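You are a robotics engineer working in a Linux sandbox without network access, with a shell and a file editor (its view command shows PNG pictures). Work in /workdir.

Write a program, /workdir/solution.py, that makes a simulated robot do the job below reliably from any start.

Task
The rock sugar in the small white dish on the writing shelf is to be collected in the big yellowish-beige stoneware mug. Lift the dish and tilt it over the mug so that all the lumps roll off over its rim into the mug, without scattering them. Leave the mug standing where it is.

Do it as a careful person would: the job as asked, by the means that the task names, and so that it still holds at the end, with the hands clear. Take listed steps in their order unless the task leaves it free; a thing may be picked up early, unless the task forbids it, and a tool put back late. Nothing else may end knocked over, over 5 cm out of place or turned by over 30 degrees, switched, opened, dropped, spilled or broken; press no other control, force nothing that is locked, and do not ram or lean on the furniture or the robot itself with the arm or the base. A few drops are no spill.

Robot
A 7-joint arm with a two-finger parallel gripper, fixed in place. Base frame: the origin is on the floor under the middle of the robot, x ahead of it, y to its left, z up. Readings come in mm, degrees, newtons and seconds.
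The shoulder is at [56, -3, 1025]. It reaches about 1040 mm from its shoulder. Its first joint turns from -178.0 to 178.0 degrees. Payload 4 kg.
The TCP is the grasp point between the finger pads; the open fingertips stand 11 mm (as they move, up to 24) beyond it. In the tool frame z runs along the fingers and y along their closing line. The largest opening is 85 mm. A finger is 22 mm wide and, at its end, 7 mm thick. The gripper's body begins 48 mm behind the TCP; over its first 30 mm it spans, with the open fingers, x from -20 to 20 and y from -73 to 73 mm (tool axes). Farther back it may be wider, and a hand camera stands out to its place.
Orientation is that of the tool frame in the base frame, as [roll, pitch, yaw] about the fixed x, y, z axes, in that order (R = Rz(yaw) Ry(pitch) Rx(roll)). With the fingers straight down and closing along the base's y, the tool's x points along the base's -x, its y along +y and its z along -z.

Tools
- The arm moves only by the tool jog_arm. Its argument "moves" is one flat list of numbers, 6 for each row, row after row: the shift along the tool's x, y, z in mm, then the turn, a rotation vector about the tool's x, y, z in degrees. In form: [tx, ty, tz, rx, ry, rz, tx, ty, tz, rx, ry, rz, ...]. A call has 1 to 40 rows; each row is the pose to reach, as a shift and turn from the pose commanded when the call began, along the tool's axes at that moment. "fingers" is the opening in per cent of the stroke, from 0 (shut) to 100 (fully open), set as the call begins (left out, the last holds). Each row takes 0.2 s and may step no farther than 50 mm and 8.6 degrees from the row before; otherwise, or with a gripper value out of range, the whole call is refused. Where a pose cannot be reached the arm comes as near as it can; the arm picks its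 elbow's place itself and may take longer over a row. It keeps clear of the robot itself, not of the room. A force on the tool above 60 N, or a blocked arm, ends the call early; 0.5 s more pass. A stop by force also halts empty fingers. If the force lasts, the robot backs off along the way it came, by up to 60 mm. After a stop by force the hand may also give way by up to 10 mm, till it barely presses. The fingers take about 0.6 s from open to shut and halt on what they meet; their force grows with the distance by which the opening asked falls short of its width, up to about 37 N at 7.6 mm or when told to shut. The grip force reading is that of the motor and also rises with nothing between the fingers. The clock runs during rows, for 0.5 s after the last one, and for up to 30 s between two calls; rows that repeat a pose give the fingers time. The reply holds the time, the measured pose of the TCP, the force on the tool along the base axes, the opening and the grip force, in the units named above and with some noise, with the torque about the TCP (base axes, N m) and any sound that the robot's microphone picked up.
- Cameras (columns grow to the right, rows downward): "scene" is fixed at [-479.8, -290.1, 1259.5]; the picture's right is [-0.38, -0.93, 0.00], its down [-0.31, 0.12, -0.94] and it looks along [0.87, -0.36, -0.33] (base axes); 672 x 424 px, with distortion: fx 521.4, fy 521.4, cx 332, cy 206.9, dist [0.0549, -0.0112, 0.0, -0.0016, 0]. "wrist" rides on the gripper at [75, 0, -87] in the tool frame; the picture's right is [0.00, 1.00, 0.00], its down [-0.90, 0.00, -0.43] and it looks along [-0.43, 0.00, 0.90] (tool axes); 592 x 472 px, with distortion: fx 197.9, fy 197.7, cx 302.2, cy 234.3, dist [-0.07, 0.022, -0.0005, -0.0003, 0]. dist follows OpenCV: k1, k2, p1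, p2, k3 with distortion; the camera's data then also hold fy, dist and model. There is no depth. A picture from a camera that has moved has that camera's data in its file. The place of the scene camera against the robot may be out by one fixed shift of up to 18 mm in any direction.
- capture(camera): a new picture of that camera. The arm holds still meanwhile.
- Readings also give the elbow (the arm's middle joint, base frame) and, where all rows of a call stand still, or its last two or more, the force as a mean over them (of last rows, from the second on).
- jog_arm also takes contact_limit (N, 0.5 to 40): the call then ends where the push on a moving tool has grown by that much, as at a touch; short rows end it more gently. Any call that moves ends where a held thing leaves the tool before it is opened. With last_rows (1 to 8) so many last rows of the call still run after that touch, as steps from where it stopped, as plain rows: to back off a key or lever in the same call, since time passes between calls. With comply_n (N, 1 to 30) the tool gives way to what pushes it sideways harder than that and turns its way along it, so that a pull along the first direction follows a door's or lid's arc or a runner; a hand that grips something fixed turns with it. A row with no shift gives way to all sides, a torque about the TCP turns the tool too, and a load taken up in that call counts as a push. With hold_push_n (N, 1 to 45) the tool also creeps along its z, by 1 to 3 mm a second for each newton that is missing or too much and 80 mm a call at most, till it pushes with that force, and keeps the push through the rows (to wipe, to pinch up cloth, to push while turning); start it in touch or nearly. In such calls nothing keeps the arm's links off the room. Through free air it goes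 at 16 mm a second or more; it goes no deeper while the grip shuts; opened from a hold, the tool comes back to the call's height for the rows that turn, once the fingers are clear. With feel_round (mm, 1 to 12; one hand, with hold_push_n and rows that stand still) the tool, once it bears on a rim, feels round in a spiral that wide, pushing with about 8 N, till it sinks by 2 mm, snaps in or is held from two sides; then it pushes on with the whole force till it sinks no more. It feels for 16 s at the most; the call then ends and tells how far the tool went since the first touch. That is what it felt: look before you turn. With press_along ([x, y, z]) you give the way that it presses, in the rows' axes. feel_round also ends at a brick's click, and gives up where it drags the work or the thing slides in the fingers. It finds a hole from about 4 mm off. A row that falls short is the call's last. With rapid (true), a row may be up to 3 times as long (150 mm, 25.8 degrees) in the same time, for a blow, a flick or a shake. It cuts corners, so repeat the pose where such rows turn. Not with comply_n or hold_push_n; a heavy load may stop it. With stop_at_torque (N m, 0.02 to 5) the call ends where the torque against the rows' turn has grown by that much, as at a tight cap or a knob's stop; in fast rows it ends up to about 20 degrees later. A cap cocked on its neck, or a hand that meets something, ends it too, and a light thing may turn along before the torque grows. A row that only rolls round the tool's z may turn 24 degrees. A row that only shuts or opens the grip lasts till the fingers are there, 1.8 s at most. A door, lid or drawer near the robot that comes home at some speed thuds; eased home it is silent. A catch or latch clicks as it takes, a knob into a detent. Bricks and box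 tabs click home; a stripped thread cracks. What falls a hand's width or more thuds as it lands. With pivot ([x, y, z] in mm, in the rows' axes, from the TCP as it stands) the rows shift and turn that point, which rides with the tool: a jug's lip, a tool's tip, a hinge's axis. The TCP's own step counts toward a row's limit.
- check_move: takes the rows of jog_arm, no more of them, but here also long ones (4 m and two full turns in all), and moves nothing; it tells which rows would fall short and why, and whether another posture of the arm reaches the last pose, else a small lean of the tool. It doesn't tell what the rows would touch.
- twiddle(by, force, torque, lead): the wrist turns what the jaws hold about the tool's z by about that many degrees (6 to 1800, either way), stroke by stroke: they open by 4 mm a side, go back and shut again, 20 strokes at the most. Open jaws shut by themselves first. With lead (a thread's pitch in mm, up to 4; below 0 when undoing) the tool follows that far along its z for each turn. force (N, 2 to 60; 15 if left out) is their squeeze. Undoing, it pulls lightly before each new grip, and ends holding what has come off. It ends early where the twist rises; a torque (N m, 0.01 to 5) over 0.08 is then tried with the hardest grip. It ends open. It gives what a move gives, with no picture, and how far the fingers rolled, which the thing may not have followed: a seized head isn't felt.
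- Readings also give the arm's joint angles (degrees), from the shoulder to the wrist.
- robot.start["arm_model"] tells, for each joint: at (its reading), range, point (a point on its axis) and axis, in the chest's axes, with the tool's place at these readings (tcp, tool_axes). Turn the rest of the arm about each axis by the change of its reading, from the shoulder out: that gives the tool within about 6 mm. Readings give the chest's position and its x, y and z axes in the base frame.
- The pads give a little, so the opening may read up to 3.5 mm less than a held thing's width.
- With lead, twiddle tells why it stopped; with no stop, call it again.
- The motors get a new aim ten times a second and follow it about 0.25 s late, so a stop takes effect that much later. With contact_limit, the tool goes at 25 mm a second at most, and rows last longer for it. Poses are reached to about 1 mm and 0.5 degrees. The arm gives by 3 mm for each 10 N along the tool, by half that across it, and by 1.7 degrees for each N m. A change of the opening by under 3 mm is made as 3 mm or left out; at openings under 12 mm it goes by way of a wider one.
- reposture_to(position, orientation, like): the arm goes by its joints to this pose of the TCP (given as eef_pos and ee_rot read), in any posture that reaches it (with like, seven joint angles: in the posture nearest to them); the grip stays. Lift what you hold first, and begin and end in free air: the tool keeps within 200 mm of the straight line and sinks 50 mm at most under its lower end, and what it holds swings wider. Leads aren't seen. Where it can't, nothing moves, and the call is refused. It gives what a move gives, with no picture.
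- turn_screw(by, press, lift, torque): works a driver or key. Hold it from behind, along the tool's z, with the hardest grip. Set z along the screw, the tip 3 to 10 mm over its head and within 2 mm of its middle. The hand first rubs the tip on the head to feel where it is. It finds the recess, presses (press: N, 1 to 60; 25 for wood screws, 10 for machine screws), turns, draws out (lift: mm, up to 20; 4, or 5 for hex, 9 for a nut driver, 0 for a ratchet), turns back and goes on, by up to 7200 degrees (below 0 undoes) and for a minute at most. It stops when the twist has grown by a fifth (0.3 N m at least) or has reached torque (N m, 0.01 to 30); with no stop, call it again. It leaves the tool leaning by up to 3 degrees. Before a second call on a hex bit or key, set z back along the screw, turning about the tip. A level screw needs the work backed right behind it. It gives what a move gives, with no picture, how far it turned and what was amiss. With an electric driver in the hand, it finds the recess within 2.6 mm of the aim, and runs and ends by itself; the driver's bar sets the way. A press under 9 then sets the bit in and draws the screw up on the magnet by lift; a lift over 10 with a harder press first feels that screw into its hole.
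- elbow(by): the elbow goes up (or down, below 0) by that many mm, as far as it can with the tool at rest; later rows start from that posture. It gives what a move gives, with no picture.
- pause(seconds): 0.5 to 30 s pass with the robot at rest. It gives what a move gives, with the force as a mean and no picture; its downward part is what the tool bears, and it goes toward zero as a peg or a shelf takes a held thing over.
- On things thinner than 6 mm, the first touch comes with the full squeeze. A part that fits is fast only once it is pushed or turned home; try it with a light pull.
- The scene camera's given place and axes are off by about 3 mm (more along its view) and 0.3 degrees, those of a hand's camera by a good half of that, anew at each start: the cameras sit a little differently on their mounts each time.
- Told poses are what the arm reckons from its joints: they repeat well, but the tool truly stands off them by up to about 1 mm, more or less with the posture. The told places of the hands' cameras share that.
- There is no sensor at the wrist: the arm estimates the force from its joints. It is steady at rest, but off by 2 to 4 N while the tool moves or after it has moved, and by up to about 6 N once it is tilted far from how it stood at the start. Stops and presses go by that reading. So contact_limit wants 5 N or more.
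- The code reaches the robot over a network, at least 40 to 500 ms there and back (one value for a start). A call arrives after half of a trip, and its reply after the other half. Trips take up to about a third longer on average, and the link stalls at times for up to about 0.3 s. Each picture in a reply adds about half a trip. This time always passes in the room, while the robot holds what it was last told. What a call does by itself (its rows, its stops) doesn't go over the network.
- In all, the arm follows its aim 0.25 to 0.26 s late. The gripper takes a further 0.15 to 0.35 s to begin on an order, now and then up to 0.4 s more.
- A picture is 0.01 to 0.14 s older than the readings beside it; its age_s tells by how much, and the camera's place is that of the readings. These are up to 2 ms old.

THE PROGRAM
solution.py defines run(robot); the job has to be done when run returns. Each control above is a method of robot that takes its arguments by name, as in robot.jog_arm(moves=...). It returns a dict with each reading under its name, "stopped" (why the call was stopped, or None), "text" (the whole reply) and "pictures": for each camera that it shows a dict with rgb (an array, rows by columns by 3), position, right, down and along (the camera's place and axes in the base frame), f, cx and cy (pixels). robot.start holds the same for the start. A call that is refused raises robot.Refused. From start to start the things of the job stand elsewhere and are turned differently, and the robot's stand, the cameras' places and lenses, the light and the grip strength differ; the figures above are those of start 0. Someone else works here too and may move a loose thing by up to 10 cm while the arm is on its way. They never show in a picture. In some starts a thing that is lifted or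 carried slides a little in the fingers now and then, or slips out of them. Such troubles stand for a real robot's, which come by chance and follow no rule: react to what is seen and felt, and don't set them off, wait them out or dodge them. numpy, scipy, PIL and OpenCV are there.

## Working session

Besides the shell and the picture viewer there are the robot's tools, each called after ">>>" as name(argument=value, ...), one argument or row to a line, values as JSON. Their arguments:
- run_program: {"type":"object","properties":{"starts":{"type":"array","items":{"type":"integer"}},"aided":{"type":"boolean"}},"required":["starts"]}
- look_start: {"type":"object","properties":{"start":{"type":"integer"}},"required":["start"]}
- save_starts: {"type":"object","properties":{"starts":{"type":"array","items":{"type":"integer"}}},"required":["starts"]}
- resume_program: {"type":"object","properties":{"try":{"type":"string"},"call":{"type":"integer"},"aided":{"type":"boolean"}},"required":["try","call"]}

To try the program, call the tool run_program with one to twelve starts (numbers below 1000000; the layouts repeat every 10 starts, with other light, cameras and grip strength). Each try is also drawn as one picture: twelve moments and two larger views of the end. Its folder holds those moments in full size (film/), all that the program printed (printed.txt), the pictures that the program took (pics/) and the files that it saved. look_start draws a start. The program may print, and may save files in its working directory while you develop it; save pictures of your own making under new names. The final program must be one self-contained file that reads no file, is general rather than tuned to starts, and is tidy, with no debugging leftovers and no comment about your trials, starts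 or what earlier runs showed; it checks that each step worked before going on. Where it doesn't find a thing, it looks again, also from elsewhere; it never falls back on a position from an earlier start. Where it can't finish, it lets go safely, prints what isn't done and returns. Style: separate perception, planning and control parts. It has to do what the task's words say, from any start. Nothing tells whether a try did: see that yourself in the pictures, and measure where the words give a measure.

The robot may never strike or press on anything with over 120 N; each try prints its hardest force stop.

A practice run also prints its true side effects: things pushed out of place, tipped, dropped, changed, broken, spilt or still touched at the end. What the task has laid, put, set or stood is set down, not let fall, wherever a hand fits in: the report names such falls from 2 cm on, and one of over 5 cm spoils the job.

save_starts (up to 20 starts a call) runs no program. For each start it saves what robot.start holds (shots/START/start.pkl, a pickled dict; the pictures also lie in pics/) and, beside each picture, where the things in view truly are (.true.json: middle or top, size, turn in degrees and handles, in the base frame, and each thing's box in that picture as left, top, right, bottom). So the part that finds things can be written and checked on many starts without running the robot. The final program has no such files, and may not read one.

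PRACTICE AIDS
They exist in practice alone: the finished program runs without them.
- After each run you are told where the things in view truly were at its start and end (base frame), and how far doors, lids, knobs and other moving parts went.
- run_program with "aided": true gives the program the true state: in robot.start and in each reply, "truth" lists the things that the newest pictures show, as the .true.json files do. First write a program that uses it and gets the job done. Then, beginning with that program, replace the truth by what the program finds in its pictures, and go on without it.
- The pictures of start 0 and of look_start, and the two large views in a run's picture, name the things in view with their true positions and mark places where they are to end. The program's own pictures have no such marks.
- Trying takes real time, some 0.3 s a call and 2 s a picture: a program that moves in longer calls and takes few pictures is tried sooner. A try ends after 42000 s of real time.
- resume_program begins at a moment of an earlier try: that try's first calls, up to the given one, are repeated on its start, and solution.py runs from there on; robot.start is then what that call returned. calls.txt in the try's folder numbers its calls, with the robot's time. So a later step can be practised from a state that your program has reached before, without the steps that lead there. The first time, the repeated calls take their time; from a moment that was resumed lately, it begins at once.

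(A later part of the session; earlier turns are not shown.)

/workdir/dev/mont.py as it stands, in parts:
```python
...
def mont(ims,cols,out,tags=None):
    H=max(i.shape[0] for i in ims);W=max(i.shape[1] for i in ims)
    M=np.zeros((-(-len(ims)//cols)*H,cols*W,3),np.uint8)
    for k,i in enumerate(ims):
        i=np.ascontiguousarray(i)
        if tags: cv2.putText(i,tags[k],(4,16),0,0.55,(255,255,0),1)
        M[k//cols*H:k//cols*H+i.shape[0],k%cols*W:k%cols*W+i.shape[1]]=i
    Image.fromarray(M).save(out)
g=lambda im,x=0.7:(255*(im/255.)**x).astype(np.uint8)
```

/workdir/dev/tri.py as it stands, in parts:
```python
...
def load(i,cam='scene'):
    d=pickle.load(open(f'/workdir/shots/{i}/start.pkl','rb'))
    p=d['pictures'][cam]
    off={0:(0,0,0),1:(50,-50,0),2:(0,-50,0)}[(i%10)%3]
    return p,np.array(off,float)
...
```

```bash
cd /workdir && ls -la . src dev runs | head -120 && cat src/a_head.py
```

```text
.:
total 40
drwxr-xr-x  8 agent agent 4096 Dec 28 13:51 .
drwxr-xr-x 22 root  root  4096 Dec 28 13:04 ..
drwxr-xr-x  3 agent agent 4096 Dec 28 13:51 dev
drwxr-xr-x  2 agent agent 4096 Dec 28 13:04 pics
drwxr-xr-x 22 agent agent 4096 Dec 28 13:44 runs
drwxr-xr-x 22 agent agent 4096 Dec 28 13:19 shots
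-rw-r--r--  1 agent agent 4570 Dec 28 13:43 solution.py
drwxr-xr-x  2 agent agent 4096 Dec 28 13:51 src
drwxr-xr-x  3 agent agent 4096 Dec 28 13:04 start0

dev:
total 60
drwxr-xr-x 3 agent agent 4096 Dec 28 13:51 .
drwxr-xr-x 8 agent agent 4096 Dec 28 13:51 ..
-rw-r--r-- 1 agent agent 1422 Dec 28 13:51 data.py
-rw-r--r-- 1 agent agent 1802 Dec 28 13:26 exp1.py
-rw-r--r-- 1 agent agent 2579 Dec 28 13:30 exp2.py
-rw-r--r-- 1 agent agent 2679 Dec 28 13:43 exp3.py
-rw-r--r-- 1 agent agent 1670 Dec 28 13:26 fit0.py
-rw-r--r-- 1 agent agent 1891 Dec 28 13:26 head.py
-rw-r--r-- 1 agent agent 1988 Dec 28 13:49 hm.py
-rw-r--r-- 1 agent agent 2046 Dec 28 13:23 kin.py
-rw-r--r-- 1 agent agent  514 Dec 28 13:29 mont.py
-rw-r--r-- 1 agent agent  468 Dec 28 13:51 t1.py
-rw-r--r-- 1 agent agent 2057 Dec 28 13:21 tri.py
drwxr-xr-x 2 agent agent 4096 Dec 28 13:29 v
-rw-r--r-- 1 agent agent 1000 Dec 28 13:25 viz.py

runs:
total 88
drwxr-xr-x 22 agent agent 4096 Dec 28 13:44 .
drwxr-xr-x  8 agent agent 4096 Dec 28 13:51 ..
drwxr-xr-x  4 agent agent 4096 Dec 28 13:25 002_start0
drwxr-xr-x  4 agent agent 4096 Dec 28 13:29 003_start2
drwxr-xr-x  4 agent agent 4096 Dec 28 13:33 004_start0
drwxr-xr-x  4 agent agent 4096 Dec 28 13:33 004_start1
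drwxr-xr-x  4 agent agent 4096 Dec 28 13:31 004_start10
drwxr-xr-x  4 agent agent 4096 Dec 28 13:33 004_start11
drwxr-xr-x  4 agent agent 4096 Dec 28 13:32 004_start12
drwxr-xr-x  4 agent agent 4096 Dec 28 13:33 004_start3
drwxr-xr-x  4 agent agent 4096 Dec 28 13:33 004_start4
drwxr-xr-x  4 agent agent 4096 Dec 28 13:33 004_start5
drwxr-xr-x  4 agent agent 4096 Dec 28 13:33 004_start6
drwxr-xr-x  4 agent agent 4096 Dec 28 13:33 004_start7
drwxr-xr-x  4 agent agent 4096 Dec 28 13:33 004_start8
drwxr-xr-x  4 agent agent 4096 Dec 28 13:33 004_start9
drwxr-xr-x  4 agent agent 4096 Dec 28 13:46 005_start1
drwxr-xr-x  4 agent agent 4096 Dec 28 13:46 005_start10
drwxr-xr-x  4 agent agent 4096 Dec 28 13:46 005_start6
drwxr-xr-x  4 agent agent 4096 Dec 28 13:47 005_start7
drwxr-xr-x  4 agent agent 4096 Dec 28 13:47 005_start8
drwxr-xr-x  4 agent agent 4096 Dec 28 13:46 005_start9

src:
total 28
drwxr-xr-x 2 agent agent 4096 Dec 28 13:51 .
drwxr-xr-x 8 agent agent 4096 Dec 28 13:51 ..
-rw-r--r-- 1 agent agent 4470 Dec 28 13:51 a_head.py
-rw-r--r-- 1 agent agent 9271 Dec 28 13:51 b_perc.py
"""Pour the rock sugar from the small white dish into the big stoneware mug.

The hand camera finds the round rims of both vessels. The dish is wider than the
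jaws, so it is pinched by its wall, tilted about its lip over the mug until it is
seen to be empty, and set back in its place.

Lengths are in mm and angles in degrees. A pose is a 4 x 4 matrix. A vessel's own
frame lies in the middle of its rim, with z up along its axis.
"""
import itertools
from dataclasses import dataclass

import cv2
import numpy as np
from scipy.ndimage import map_coordinates
from scipy.optimize import least_squares
from scipy.spatial.transform import Rotation

# ------------------------------------------------------------------ geometry

UP = np.array([0.0, 0.0, 1.0])


def pose(rotation=np.eye(3), position=(0.0, 0.0, 0.0)):
    matrix = np.eye(4)
    matrix[:3, :3], matrix[:3, 3] = rotation, position
    return matrix


def turn(axes, angles):
    """Rotation about the named axes (capitals: each about the already turned one)."""
    return Rotation.from_euler(axes, angles, degrees=True).as_matrix()


def apply(matrix, points):
    return points @ matrix[:3, :3].T + matrix[:3, 3]


def at_height(matrix, z):
    return pose(matrix[:3, :3], (matrix[0, 3], matrix[1, 3], z))


def raised(matrix, by):
    return at_height(matrix, matrix[2, 3] + by)


def separation(a, b):
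    """Distance and angle between two poses."""
    angle = Rotation.from_matrix(a[:3, :3].T @ b[:3, :3]).magnitude()
    return np.linalg.norm(a[:3, 3] - b[:3, 3]), np.degrees(angle)


def tilt_of(rotation):
    return np.degrees(np.arccos(np.clip(rotation[2, 2], -1.0, 1.0)))


def level_distance(a, b):
    return np.linalg.norm((a - b)[..., :2], axis=-1)


def direction(heading):
    return np.array([np.cos(np.radians(heading)), np.sin(np.radians(heading)), 0.0])


def circle(radius, z=0.0, count=120):
    angle = np.linspace(0.0, 2 * np.pi, count, endpoint=False)
    return np.column_stack([radius * np.cos(angle), radius * np.sin(angle), np.full(count, z)])


@dataclass(frozen=True)
class Vessel:
    name: str
    profile: tuple  # (outer radius, depth under the rim), from the rim to the foot
    wall: float
    yellow: bool

    @property
    def radius(self):
        return self.profile[0][0]

    @property
    def height(self):
        return self.profile[-1][1]

    @property
    def outline(self):
        return np.vstack([circle(radius, -depth, 48) for radius, depth in self.profile])


DISH = Vessel("dish", ((45.0, 0.0), (43.5, 25.0), (27.0, 50.0)), wall=3.5, yellow=False)
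MUG = Vessel("mug", ((49.5, 0.0), (54.0, 135.0)), wall=3.5, yellow=True)

FINGER_WIDTH = 22.0
FINGERTIP = 24.0  # beyond the TCP, with the jaws nearly shut


def block(front, back):
    """Corners of a solid between two rectangles, each given as (x range, y range, z)."""
    return np.array([(x, y, z) for xs, ys, z in (front, back) for x in xs for y in ys], float)


def finger_blocks(opening):
    """The fingers and their linkage in the tool frame."""
    inner, tip = opening / 2, FINGERTIP - 13.0 * (opening / 85.0) ** 2.5
    blocks = []
    for side in (1, -1):
        def section(half_width, near, far, z):
            return (-half_width, half_width), (side * near, side * far), z
        blocks.append(block(section(11, inner, inner + 8, tip),
                            section(12, inner, inner + 15, tip - 40)))
        blocks.append(block(section(15, inner, inner + 27, tip - 42),
                            section(20, 0, 66 + inner / 5, -75)))
    return blocks


BODY_BLOCKS = [
    block(((-22, 22), (-68, 68), -70), ((-22, 22), (-68, 68), -100)),   # knuckles
    block(((-30, 30), (-42, 42), -55), ((-38, 38), (-42, 42), -150)),   # palm
    block(((60, 90), (-15, 15), -78), ((55, 90), (-15, 15), -115)),     # hand camera
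    block(((-68, -30), (-16, 16), -100), ((-68, -30), (-16, 16), -150)),  # cable box
    block(((-47, 85), (-47, 47), -150), ((-47, 85), (-47, 47), -190)),  # flange
    block(((-47, 47), (-47, 47), -190), ((-47, 47), (-47, 47), -310)),  # wrist
]


def hand_points(opening):
    """Points that fill the whole hand, in the tool frame."""
    share = np.array(list(itertools.product(np.linspace(0, 1, 4), repeat=3)))
    corner = np.array(list(itertools.product((0, 1), repeat=3)))
    weights = np.where(corner, share[:, None], 1 - share[:, None]).prod(axis=2)
    return np.vstack([weights @ solid for solid in finger_blocks(opening) + BODY_BLOCKS])
```

```bash
cd /workdir && cat src/b_perc.py && cat dev/data.py && cat dev/t1.py
```

```text
# ---------------------------------------------------------------- perception

YELLOW = 0.16       # share of yellow in a pixel from which it may belong to the mug
MIN_SUPPORT = 0.6   # share of a rim's visible length that has to lie on an edge


def camera_pose(picture):
    axes = np.column_stack([picture["right"], picture["down"], picture["along"]])
    return pose(Rotation.from_matrix(axes).as_matrix(), picture["position"])


class View:
    """A picture with its camera. Given the tool's pose, the fingers in it are masked."""

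    def __init__(self, picture, tool=None, opening=None):
        self.tool = tool
        self.camera = camera_pose(picture)
        self.position = self.camera[:3, 3]
        self.focal = np.array([picture["f"], picture.get("fy", picture["f"])])
        self.centre = np.array([picture["cx"], picture["cy"]])
        self.distortion = np.asarray(picture.get("dist", np.zeros(5)), float)
        rgb = cv2.GaussianBlur(np.asarray(picture["rgb"], np.float32), (0, 0), 0.7)
        self.grey = rgb.mean(axis=2)
        self.white = rgb.min(axis=2)
        self.tint = rgb[..., :2].min(axis=2) - rgb[..., 2]
        self.yellow = cv2.GaussianBlur(self.tint / (self.grey + 8), (0, 0), 1.0)
        self.clear = np.zeros(self.grey.shape, np.float32)
        self.clear[3:-3, 3:-3] = 1
        if tool is not None:
            for solid in finger_blocks(opening) + BODY_BLOCKS[:2]:
                self.hide(apply(tool, solid))

    def project(self, points):
        """Pixels of points in the base frame; far outside for those behind the camera."""
        local = (points - self.position) @ self.camera[:3, :3]
        ahead = local[..., 2] > 0.3 * np.linalg.norm(local, axis=-1)
        depth = np.where(ahead, local[..., 2], np.inf)
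        x, y = local[..., 0] / depth, local[..., 1] / depth
        k1, k2, p1, p2, k3 = self.distortion
        r2 = x * x + y * y
        gain = 1 + r2 * (k1 + r2 * (k2 + r2 * k3))
        bent = np.stack([x * gain + 2 * p1 * x * y + p2 * (r2 + 2 * x * x),
                         y * gain + 2 * p2 * x * y + p1 * (r2 + 2 * y * y)], axis=-1)
        return np.where(ahead[..., None], bent * self.focal + self.centre, -1e4)

    def hide(self, points):
        """Mask the convex body that these points span."""
        pixels = self.project(points)
        pixels = pixels[pixels[:, 0] > -1e4]
        if len(pixels) > 2:
            hull = cv2.convexHull(pixels.round().astype(np.int32))
            cv2.fillConvexPoly(self.clear, hull, 0)
            cv2.polylines(self.clear, [hull], True, 0, 5)

    def shows(self, pixels):
        return read(self.clear, pixels) > 0.99


def read(image, pixels):
    return map_coordinates(image, [pixels[..., 1], pixels[..., 0]], order=1)


@dataclass
class Rim:
    frame: np.ndarray  # in the base frame
    support: float     # share of its visible length that lies on an edge
    visible: float     # share of its length that the picture shows

    @property
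    def centre(self):
        return self.frame[:3, 3]

    @property
    def trusted(self):
        return self.support >= MIN_SUPPORT and self.visible >= 0.35


def rim_edges(view, vessel, frame, reach):
    """Edge pixels within `reach` pixels of a rim, with its points and their normals.

    Where the outer wall faces the camera, the rim's inner edge is the sharp one.
    """
    outward = circle(1.0)
    sight = view.position - apply(frame, outward * vessel.radius)
    sight /= np.linalg.norm(sight, axis=1, keepdims=True)
    facing = np.sum(outward @ frame[:3, :3].T * sight, axis=1)
    inner = facing > 0.1
    points = outward * np.where(inner, vessel.radius - vessel.wall, vessel.radius)[:, None]
    pixels = view.project(apply(frame, points))
    along = view.project(apply(frame, points + np.cross(UP, outward))) - pixels
    normals = along[:, ::-1] * (1, -1) / (np.linalg.norm(along, axis=1, keepdims=True) + 1e-9)
    normals *= np.sign(np.sum(normals * (view.project(apply(frame, 1.02 * points)) - pixels),
                              axis=1, keepdims=True))
    steps = np.arange(-reach - 0.5, reach + 0.51, 0.25)
    lines = pixels[:, None] + steps[None, :, None] * normals[:, None]
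    values = read(view.tint if vessel.yellow else view.white, lines)
    values[inner] = -read(view.grey, lines[inner])
    fall = (values[:, :-4] - values[:, 4:]) * view.shows(lines[:, 2:-2])
    best = fall.argmax(axis=1)
    visible = view.shows(pixels)
    found = visible & (fall.max(axis=1) > 1.0) & (best > 0) & (best < fall.shape[1] - 1)
    edges = lines[np.arange(len(lines)), best + 2]
    return points[found], edges[found], normals[found], visible.mean()


def fit_rim(view, vessel, guess, spread, reaches=(6, 4, 2.5, 2.5)):
    """Fit a rim to the picture's edges.

    `spread` tells how far it may be expected to shift along, and tip about, the
    axes of `guess`: x, y, z in mm, then x, y in degrees.
    """
    def moved(change):
        change = change * spread
        return guess @ pose(turn("xy", change[3:]), change[:3])

    def misses(change):
        return np.sum((view.project(apply(moved(change), points)) - edges) * normals, axis=1)

    change = np.zeros(5)
    for reach in reaches:
        points, edges, normals, visible = rim_edges(view, vessel, moved(change), reach)
        if len(points) < 20:
            return Rim(guess, 0.0, visible)
        scale = reach / 4
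        change = least_squares(
            lambda c: np.concatenate([np.arcsinh(2 * misses(c) / scale), c]), change,
            loss="soft_l1", max_nfev=30).x
    on_edge = np.sum(np.abs(misses(change)) < 1.0)
    return Rim(moved(change), on_edge / (visible * len(circle(1.0))), visible)


def has_colour_of(view, vessel, frame):
    """Whether what lies inside a rim is yellow for the mug, or pale for the dish."""
    def around(image, share):
        pixels = view.project(apply(frame, circle(share * vessel.radius)))
        return read(image, pixels[view.shows(pixels)])

    yellow = np.concatenate([around(view.yellow, share) for share in (0.5, 0.8, 0.95)])
    inside, outside = around(view.white, 0.95), around(view.white, 1.3)
    if min(len(inside), len(outside)) < 20:
        return False
    if vessel.yellow:
        return np.mean(yellow > YELLOW) > 0.75
    return np.mean(yellow > YELLOW) < 0.4 and np.median(inside) > 1.25 * np.percentile(outside, 25)


def ring_candidates(view, vessel, heights, count=10):
    """Likely middles of a level rim between two heights, the likeliest first.

    Seen as if from straight above, level circles are round, and their size tells
    their height.
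    """
    scale, half = 170, 380
    ticks = np.arange(-half, half + 1) / scale
    rays = np.stack([*np.meshgrid(ticks, ticks), np.full((len(ticks),) * 2, -1.0)], axis=-1)
    pixels = view.project(view.position + rays).astype(np.float32)

    def from_above(image):
        return cv2.remap(image, pixels, None, cv2.INTER_LINEAR)

    clear = cv2.erode(from_above(view.clear), np.ones((5, 5), np.uint8))
    light = cv2.GaussianBlur(from_above(np.log(view.white + 12)), (0, 0), 0.8)
    yellow = (from_above(view.yellow) > YELLOW).astype(np.float32)
    wanted = yellow if vessel.yellow else 1 - yellow
    dy, dx = np.gradient(light)
    weight = clear / (dx * dx + dy * dy + 0.015 ** 2)
    straight, slanted = (dx * dx - dy * dy) * weight, 2 * dx * dy * weight

    drops = np.clip(view.position[2] - np.array(heights[::-1]), 80.0, None)
    largest, smallest = vessel.radius * scale / drops
    peaks = []
    for radius in np.geomspace(smallest, largest, 2 + int(np.log(largest / smallest) / 0.04)):
        y, x = np.mgrid[-int(radius) - 4:int(radius) + 5, -int(radius) - 4:int(radius) + 5]
        ring = np.exp(-0.5 * ((np.hypot(x, y) - radius) / (0.7 + radius / 60)) ** 2)
        ring /= ring.sum()
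        angle = 2 * np.arctan2(y, x)
        score = (cv2.filter2D(straight, -1, ring * np.cos(angle))
                 + cv2.filter2D(slanted, -1, ring * np.sin(angle)))
        score *= cv2.blur(wanted, (int(1.2 * radius) | 1,) * 2)
        for _ in range(3):
            _, value, _, (column, row) = cv2.minMaxLoc(score)
            drop = vessel.radius * scale / radius
            peaks.append((value, view.position + drop * rays[row, column]))
            cv2.circle(score, (column, row), int(radius / 2), 0, -1)
    peaks.sort(key=lambda peak: -peak[0])
    return [centre for value, centre in peaks[:count] if value > 0.12]


def find_standing(view, vessel, heights, height_spread=30.0):
    """The middle of the vessel's rim, if the view shows it upright between two heights."""
    spread = np.array([30.0, 30.0, height_spread, 0.01, 0.01])
    rims = []
    for centre in ring_candidates(view, vessel, heights):
        if height_spread < 30.0:
            share = (np.mean(heights) - view.position[2]) / (centre[2] - view.position[2])
            centre = view.position + share * (centre - view.position)
        rim = fit_rim(view, vessel, pose(position=centre), spread)
        if (rim.trusted and heights[0] <= rim.centre[2] <= heights[1]
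                and has_colour_of(view, vessel, rim.frame)):
            rims.append(rim)
    if not rims:
        return None
    return max(rims, key=lambda rim: rim.support * np.sqrt(rim.visible))


import pickle,glob,os,re,sys,numpy as np,importlib.util,types,time
from scipy.spatial.transform import Rotation as Rot
def loadsol(parts=('a_head','b_perc')):
    m=types.ModuleType('sol');sys.modules['sol']=m
    exec(''.join(open(f'/workdir/src/{p}.py').read() for p in parts),m.__dict__);return m
def truth(d):
    th={t['name']:t for t in d.get('truth',[])};o={}
    if 'sugar dish' in th:o['dish']=np.array(th['sugar dish']['centre'])+[0,0,25];o['dt']=th['sugar dish']
    if 'stoneware mug' in th:o['mug']=np.array(th['stoneware mug']['centre'])+[16.3,4.4,68]
    return o
def start_truth(s):
    off=np.array({0:(0,0,0),1:(50,-50,0),2:(0,-50,0)}[(s%10)%3]);return dict(dish=np.array([200,-620,770.])+off,mug=np.array([90.3,-699.6,855])+off)
def mount(S,s):
    d=pickle.load(open(f'/workdir/shots/{s}/start.pkl','rb'))
    T0=S.pose(S.turn('xyz',d['ee_rot']),d['eef_pos']);return np.linalg.inv(S.camera_pose(d['pictures']['wrist']))@T0
W={'s1':85,'s2':85,'mug':85,'pre':28,'low':28}
def frames(S,pat,tags):
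    for r in sorted(glob.glob('/workdir/runs/'+pat)):
        s=int(r.split('start')[1]);M=mount(S,s)
        for f in sorted(glob.glob(r+'/*_wrist.pkl')):
            tag=os.path.basename(f).split('_')[1]
            if tag not in tags:continue
            d=pickle.load(open(f,'rb'));p=d['pictures']['wrist']
            yield os.path.basename(r),s,tag,S.View(p,S.camera_pose(p)@M,W.get(tag,6)),truth(d),p
from data import *
S=loadsol()
np.set_printoptions(precision=1,suppress=True)
def show(r,t): return 'None' if r is None else f'{r.centre-t} s{r.support:.2f} v{r.visible:.2f}'
for r,s,tag,v,T,p in frames(S,'00[45]_*',('s1','s2','pre','low','mug')):
    t=time.time()
    m=S.find_standing(v,S.MUG,(v.position[2]-650,v.position[2]-100))
    d=S.find_standing(v,S.DISH,(740,800))
    print(r,tag,'mug',show(m,T['mug']),'| dish',show(d,T['dish']),f'{time.time()-t:.1f}s')
```

```bash
cd /workdir && cat dev/head.py dev/exp3.py dev/viz.py dev/mont.py dev/kin.py
```

```text
import numpy as np, pickle
from scipy.spatial.transform import Rotation as Rot
Z=np.array([0,0,1.])
def pose(R,p):
    T=np.eye(4);T[:3,:3]=R;T[:3,3]=p;return T
def rot(ax,deg): return Rot.from_rotvec(np.array(ax,float)/np.linalg.norm(ax)*np.radians(deg)).as_matrix()
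def hand(head,lean):
    # head: horizontal pointing direction
    h=np.array([np.cos(np.radians(head)),np.sin(np.radians(head)),0])
    s,c=np.sin(np.radians(lean)),np.cos(np.radians(lean))
    z=s*h-c*Z;x=c*h+s*Z
    return np.column_stack([x,np.cross(z,x),z])
class Arm:
    def __init__(s,r): s.r=r;s.last=r.start;s.n=0
    def T(s): return pose(Rot.from_euler('xyz',s.last['ee_rot'],degrees=True).as_matrix(),s.last['eef_pos'])
    def go(s,way,mm=30,deg=6,hold=0,**kw):
        P=[];A=s.T()
        for B in way:
            rv=Rot.from_matrix(A[:3,:3].T@B[:3,:3]).as_rotvec();d=B[:3,3]-A[:3,3]
            n=max(1,int(np.ceil(max(np.linalg.norm(d)/mm,np.degrees(np.linalg.norm(rv))/deg))))
            P+=[pose(A[:3,:3]@Rot.from_rotvec(rv*k/n).as_matrix(),A[:3,3]+d*k/n) for k in range(1,n+1)];A=B
        P+=[A]*hold
        while P:
            I=np.linalg.inv(s.T());rows=[]
            for B in P[:40]:
                D=I@B;rows+=list(D[:3,3])+list(Rot.from_matrix(D[:3,:3]).as_rotvec(degrees=True))
            P=P[40:]
            s.last=s.r.jog_arm(moves=[float(v) for v in rows],**kw)
            print(' | '.join(l for l in s.last['text'].split('\n') if not l.startswith(('chest','joints allow'))))
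            if s.last['stopped']: return False
        return True
    def pic(s,tag,cams=('wrist',)):
        for c in cams:
            o=s.r.capture(camera=c);s.n+=1
            pickle.dump({k:v for k,v in o.items()},open(f'{s.n:02d}_{tag}_{c}.pkl','wb'))
            print(tag,[t for t in o.get('truth',[]) if t['name'] in('sugar dish',) or 'sugar' in t['name'] or 'mug' in t['name']])
        return o
import builtins
_f=open('log.txt','w')
def print(*a): builtins.print(*a,file=_f,flush=True)
def run(robot):
    a=Arm(robot)
    def st(tag):
        t=[t for t in a.last['truth'] if t['name']=='sugar dish'][0];T=a.T();L=a.last
        print('##',tag,L['time'],t['centre'],t['yaw'],t['tilt'],(T[:3,:3].T@(np.array(t['centre'])-T[:3,3])).round(1),'w',L['grip_width'],L['finger_force'],np.round(L['joint angles']).astype(int),L['stopped'] or '', 'SHORT' if 'short' in L['text'] else '')
    def elbow():
        a.last=robot.elbow(by=150);print(a.last['text'].split('\n')[-1]);st('elbow')
    def az(p): return np.degrees(np.arctan2(p[1],p[0]-60))
    th={t['name']:t for t in robot.start['truth']}
    dish=np.array(th['sugar dish']['centre'])+[0,0,25];mug=np.array(th['stoneware mug']['centre'])+[16.5,4.4,68]
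    mid=(dish+mug)/2
    phi=20;D=21
    up=lambda T,h:pose(T[:3,:3],T[:3,3]+Z*h)
    p=[mid[0]-40,mid[1]+130,1000]
    a.go([pose(hand(az(p),25),p)]);st('s1');elbow();a.pic('s1')
    head=az(dish-[40,0,0]);R=hand(head,phi);h=rot(Z,head)[:,0]
    off=(D+11*np.sin(np.radians(phi)))*np.tan(np.radians(phi))/2
    G=pose(R,dish+41.5*R[:,1]+off*h-D*Z-24*R[:,2])
    a.go([up(G,110)],fingers=32);st('pre');elbow();a.pic('pre')
    a.go([up(G,30)],mm=25);a.go([G],mm=10,hold=1);st('at')
    a.go([G],hold=2,fingers=0);st('shut')
    if not a.go([up(G,15)],mm=5):st('lost');return
    st('lift');a.pic('lift')
    if not a.go([up(G,160)],mm=20):st('lost');return
    st('high')
    inhand=np.linalg.inv(pose(rot(Z,head+90),dish))@G
    aa=np.linspace(0,2*np.pi,72);prof=np.concatenate([np.stack([r*np.cos(aa),r*np.sin(aa),0*aa+z],1) for r,z in[(45,0),(43,-25),(27,-50)]])
    def at(t):
        lam=np.interp(t,[0,30,80],[0,10,45])
        R0=rot([0,1,0],t);S=rot(Z,lam);b=-(R0@S@inhand[:3,2])
        R=rot(Z,az(mug)+180-np.degrees(np.arctan2(b[1],b[0])))@R0
        u=np.cross(R[:,1],Z)
        lip=R@[43,0,0]
        p=mug+u*np.interp(t,[0,30,70,100,130],[43,20,-8,-8,0])-lip*[1,1,0]
        p[2]=mug[2]+12-(prof@R.T)[:,2].min()
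        return pose(R@S,p)@inhand
    if not a.go([at(0)],mm=25,deg=4):st('lost');return
    st('t0');elbow()
    t0=0
    for t in [40,75,100,120]:
        if not a.go([at(x) for x in np.arange(t0+2.5,t+.1,2.5)],mm=15,deg=7):st('lost');return
        t0=t
        st(f't{t}')
        if t>=75:a.pic(f't{t}')
    a.pic('end',('scene',))
    if not a.go([at(x) for x in np.arange(115,-1,-5)],mm=30,deg=8):st('lost');return
    st('back')
    if not a.go([up(G,160),up(G,20)],mm=25):st('lost');return
    st('over');a.pic('over')
    a.go([up(G,0)],mm=4,hold=1)
    a.go([a.T()],hold=2,fingers=32)
    a.go([up(G,60),up(G,160)],mm=20);st('end')
import pickle,glob,numpy as np,cv2
from PIL import Image
def proj(p,X):
    X=np.asarray(X,float).reshape(-1,3)-p['position']
    c=np.stack([X@p['right'],X@p['down'],X@p['along']],1)
    K=np.array([[p['f'],0,p['cx']],[0,p['fy'],p['cy']],[0,0,1]])
    return cv2.projectPoints(c,np.zeros(3),np.zeros(3),K,np.array(p['dist'],float))[0][:,0]
def circ(c,r,n=48):
    a=np.linspace(0,2*np.pi,n,endpoint=False);return np.array(c)+r*np.stack([np.cos(a),np.sin(a),0*a],1)
def crop(p,c,half,S,sets=(),gamma=0.7):
    u,v=proj(p,c)[0].round().astype(int)
    im=cv2.copyMakeBorder(p['rgb'],200,200,200,200,0)
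    im=im[v-half+200:v+half+200,u-half+200:u+half+200]
    k=S/(2*half)
    im=cv2.resize((255*(im/255.)**gamma).astype(np.uint8),(S,S),interpolation=cv2.INTER_CUBIC)
    for X,col in sets:
        for q in proj(p,X):
            cv2.circle(im,(int((q[0]-u+half+.5)*k),int((q[1]-v+half+.5)*k)),1,col,-1)
    return im
def L(f):
    d=pickle.load(open(f,'rb'));return list(d['pictures'].values())[0]
import sys,glob,pickle,numpy as np,cv2,os
from PIL import Image
def mont(ims,cols,out,tags=None):
    H=max(i.shape[0] for i in ims);W=max(i.shape[1] for i in ims)
    M=np.zeros((-(-len(ims)//cols)*H,cols*W,3),np.uint8)
    for k,i in enumerate(ims):
        i=np.ascontiguousarray(i)
        if tags: cv2.putText(i,tags[k],(4,16),0,0.55,(255,255,0),1)
        M[k//cols*H:k//cols*H+i.shape[0],k%cols*W:k%cols*W+i.shape[1]]=i
    Image.fromarray(M).save(out)
g=lambda im,x=0.7:(255*(im/255.)**x).astype(np.uint8)
import pickle,numpy as np
from scipy.spatial.transform import Rotation as Rot
d=pickle.load(open('/workdir/shots/0/start.pkl','rb'))
M=d['arm_model']; C=np.array(d['chest position'])
AT=np.array(M['at']);PT=np.array(M['point'])+C;AX=np.array(M['axis']);RG=np.array(M['range'])
T0=np.eye(4);T0[:3,:3]=np.array(M['tool_axes']).T;T0[:3,3]=np.array(M['tcp'])+C
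def fk(q):
    T=np.eye(4);pts=[];axs=[]
    for i in range(7):
        pts.append(T[:3,:3]@PT[i]+T[:3,3]);axs.append(T[:3,:3]@AX[i])
        R=Rot.from_rotvec(AX[i]*np.radians(q[i]-AT[i])).as_matrix()
        S=np.eye(4);S[:3,:3]=R;S[:3,3]=PT[i]-R@PT[i]
        T=T@S
    return T@T0,np.array(pts),np.array(axs)
def ik(T,q,it=60):
    q=np.array(q,float)
    for _ in range(it):
        F,p,a=fk(q)
        e=np.r_[(T[:3,3]-F[:3,3])/300,Rot.from_matrix(T[:3,:3]@F[:3,:3].T).as_rotvec()]
        if np.linalg.norm(e)<1e-4:break
        J=np.vstack([np.cross(a,F[:3,3]-p).T/300,a.T])
        lock=np.zeros(7,bool)
        for k in range(2):
            Jl=J*(~lock)
            dq=Jl.T@np.linalg.solve(Jl@Jl.T+1e-3*np.eye(6),e)
            n=q+np.degrees(dq); lock|=(n<RG[:,0])|(n>RG[:,1])
        q=np.clip(q+np.clip(np.degrees(dq),-10,10),RG[:,0],RG[:,1])
    return q,np.linalg.norm(e)*300
if __name__=='__main__':
    Z=np.array([0,0,1.])
    for mug in [(74,-704),(124,-754),(74,-754)]:
      for psi in (-45,-20,0,20,45):
        a=np.radians(90+psi);u=np.array([np.cos(a),np.sin(a),0])
        for sgn in (1,):
            q=np.array([-85,30,0,60,0,90,80.])
            out=[]
            for th in range(20,141,10):
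                t=np.radians(th);n=np.cos(t)*Z+np.sin(t)*u;e=np.cos(t)*u-np.sin(t)*Z
                lip=np.array([*mug,855])+u*np.interp(th,[20,70],[35,-15])+Z*np.interp(th,[0,60,90],[62,28,15])
                T=np.eye(4);T[:3,2]=-n;T[:3,1]=-e*sgn;T[:3,0]=np.cross(T[:3,1],T[:3,2]);T[:3,3]=lip-88*e+5*n
                q,err=ik(T,q)
                if th in(20,40,90,120,140): out.append(f'{th}:{q.round().astype(int)} e{err:.0f}')
            print(mug,psi,*out)
```

View /workdir/start0/pics/000_scene.png

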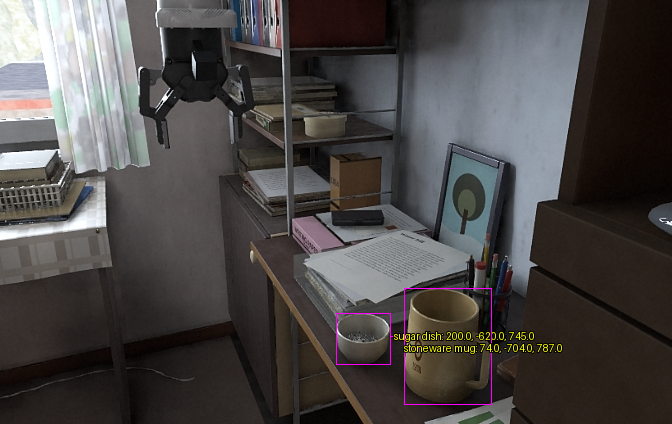

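```bash
cd /workdir/dev && ls ../runs/005_start1 ../runs/004_start0 && cat > m1.py <<'E'
from mont import *
ims=[];tags=[]
for f in sorted(glob.glob('/workdir/runs/005_start1/*_wrist.pkl')):
    ims.append(g(pickle.load(open(f,'rb'))['pictures']['wrist']['rgb']));tags.append(os.path.basename(f))
mont(ims,3,'v/a.png',tags)
E
python m1.py
```

```text
../runs/004_start0:
01_s1_wrist.pkl
02_s2_wrist.pkl
03_pre_wrist.pkl
04_low_wrist.pkl
05_lift_wrist.pkl
06_high_wrist.pkl
07_t50_wrist.pkl
08_t80_wrist.pkl
09_t120_wrist.pkl
10_over_wrist.pkl
11_mug_wrist.pkl
calls.txt
film
film.png
pics
printed.txt
solution.py

../runs/005_start1:
01_s1_wrist.pkl
02_pre_wrist.pkl
03_lift_wrist.pkl
04_t75_wrist.pkl
05_t100_wrist.pkl
06_t120_wrist.pkl
07_end_scene.pkl
08_over_wrist.pkl
calls.txt
film
film.png
log.txt
pics
printed.txt
solution.py
```

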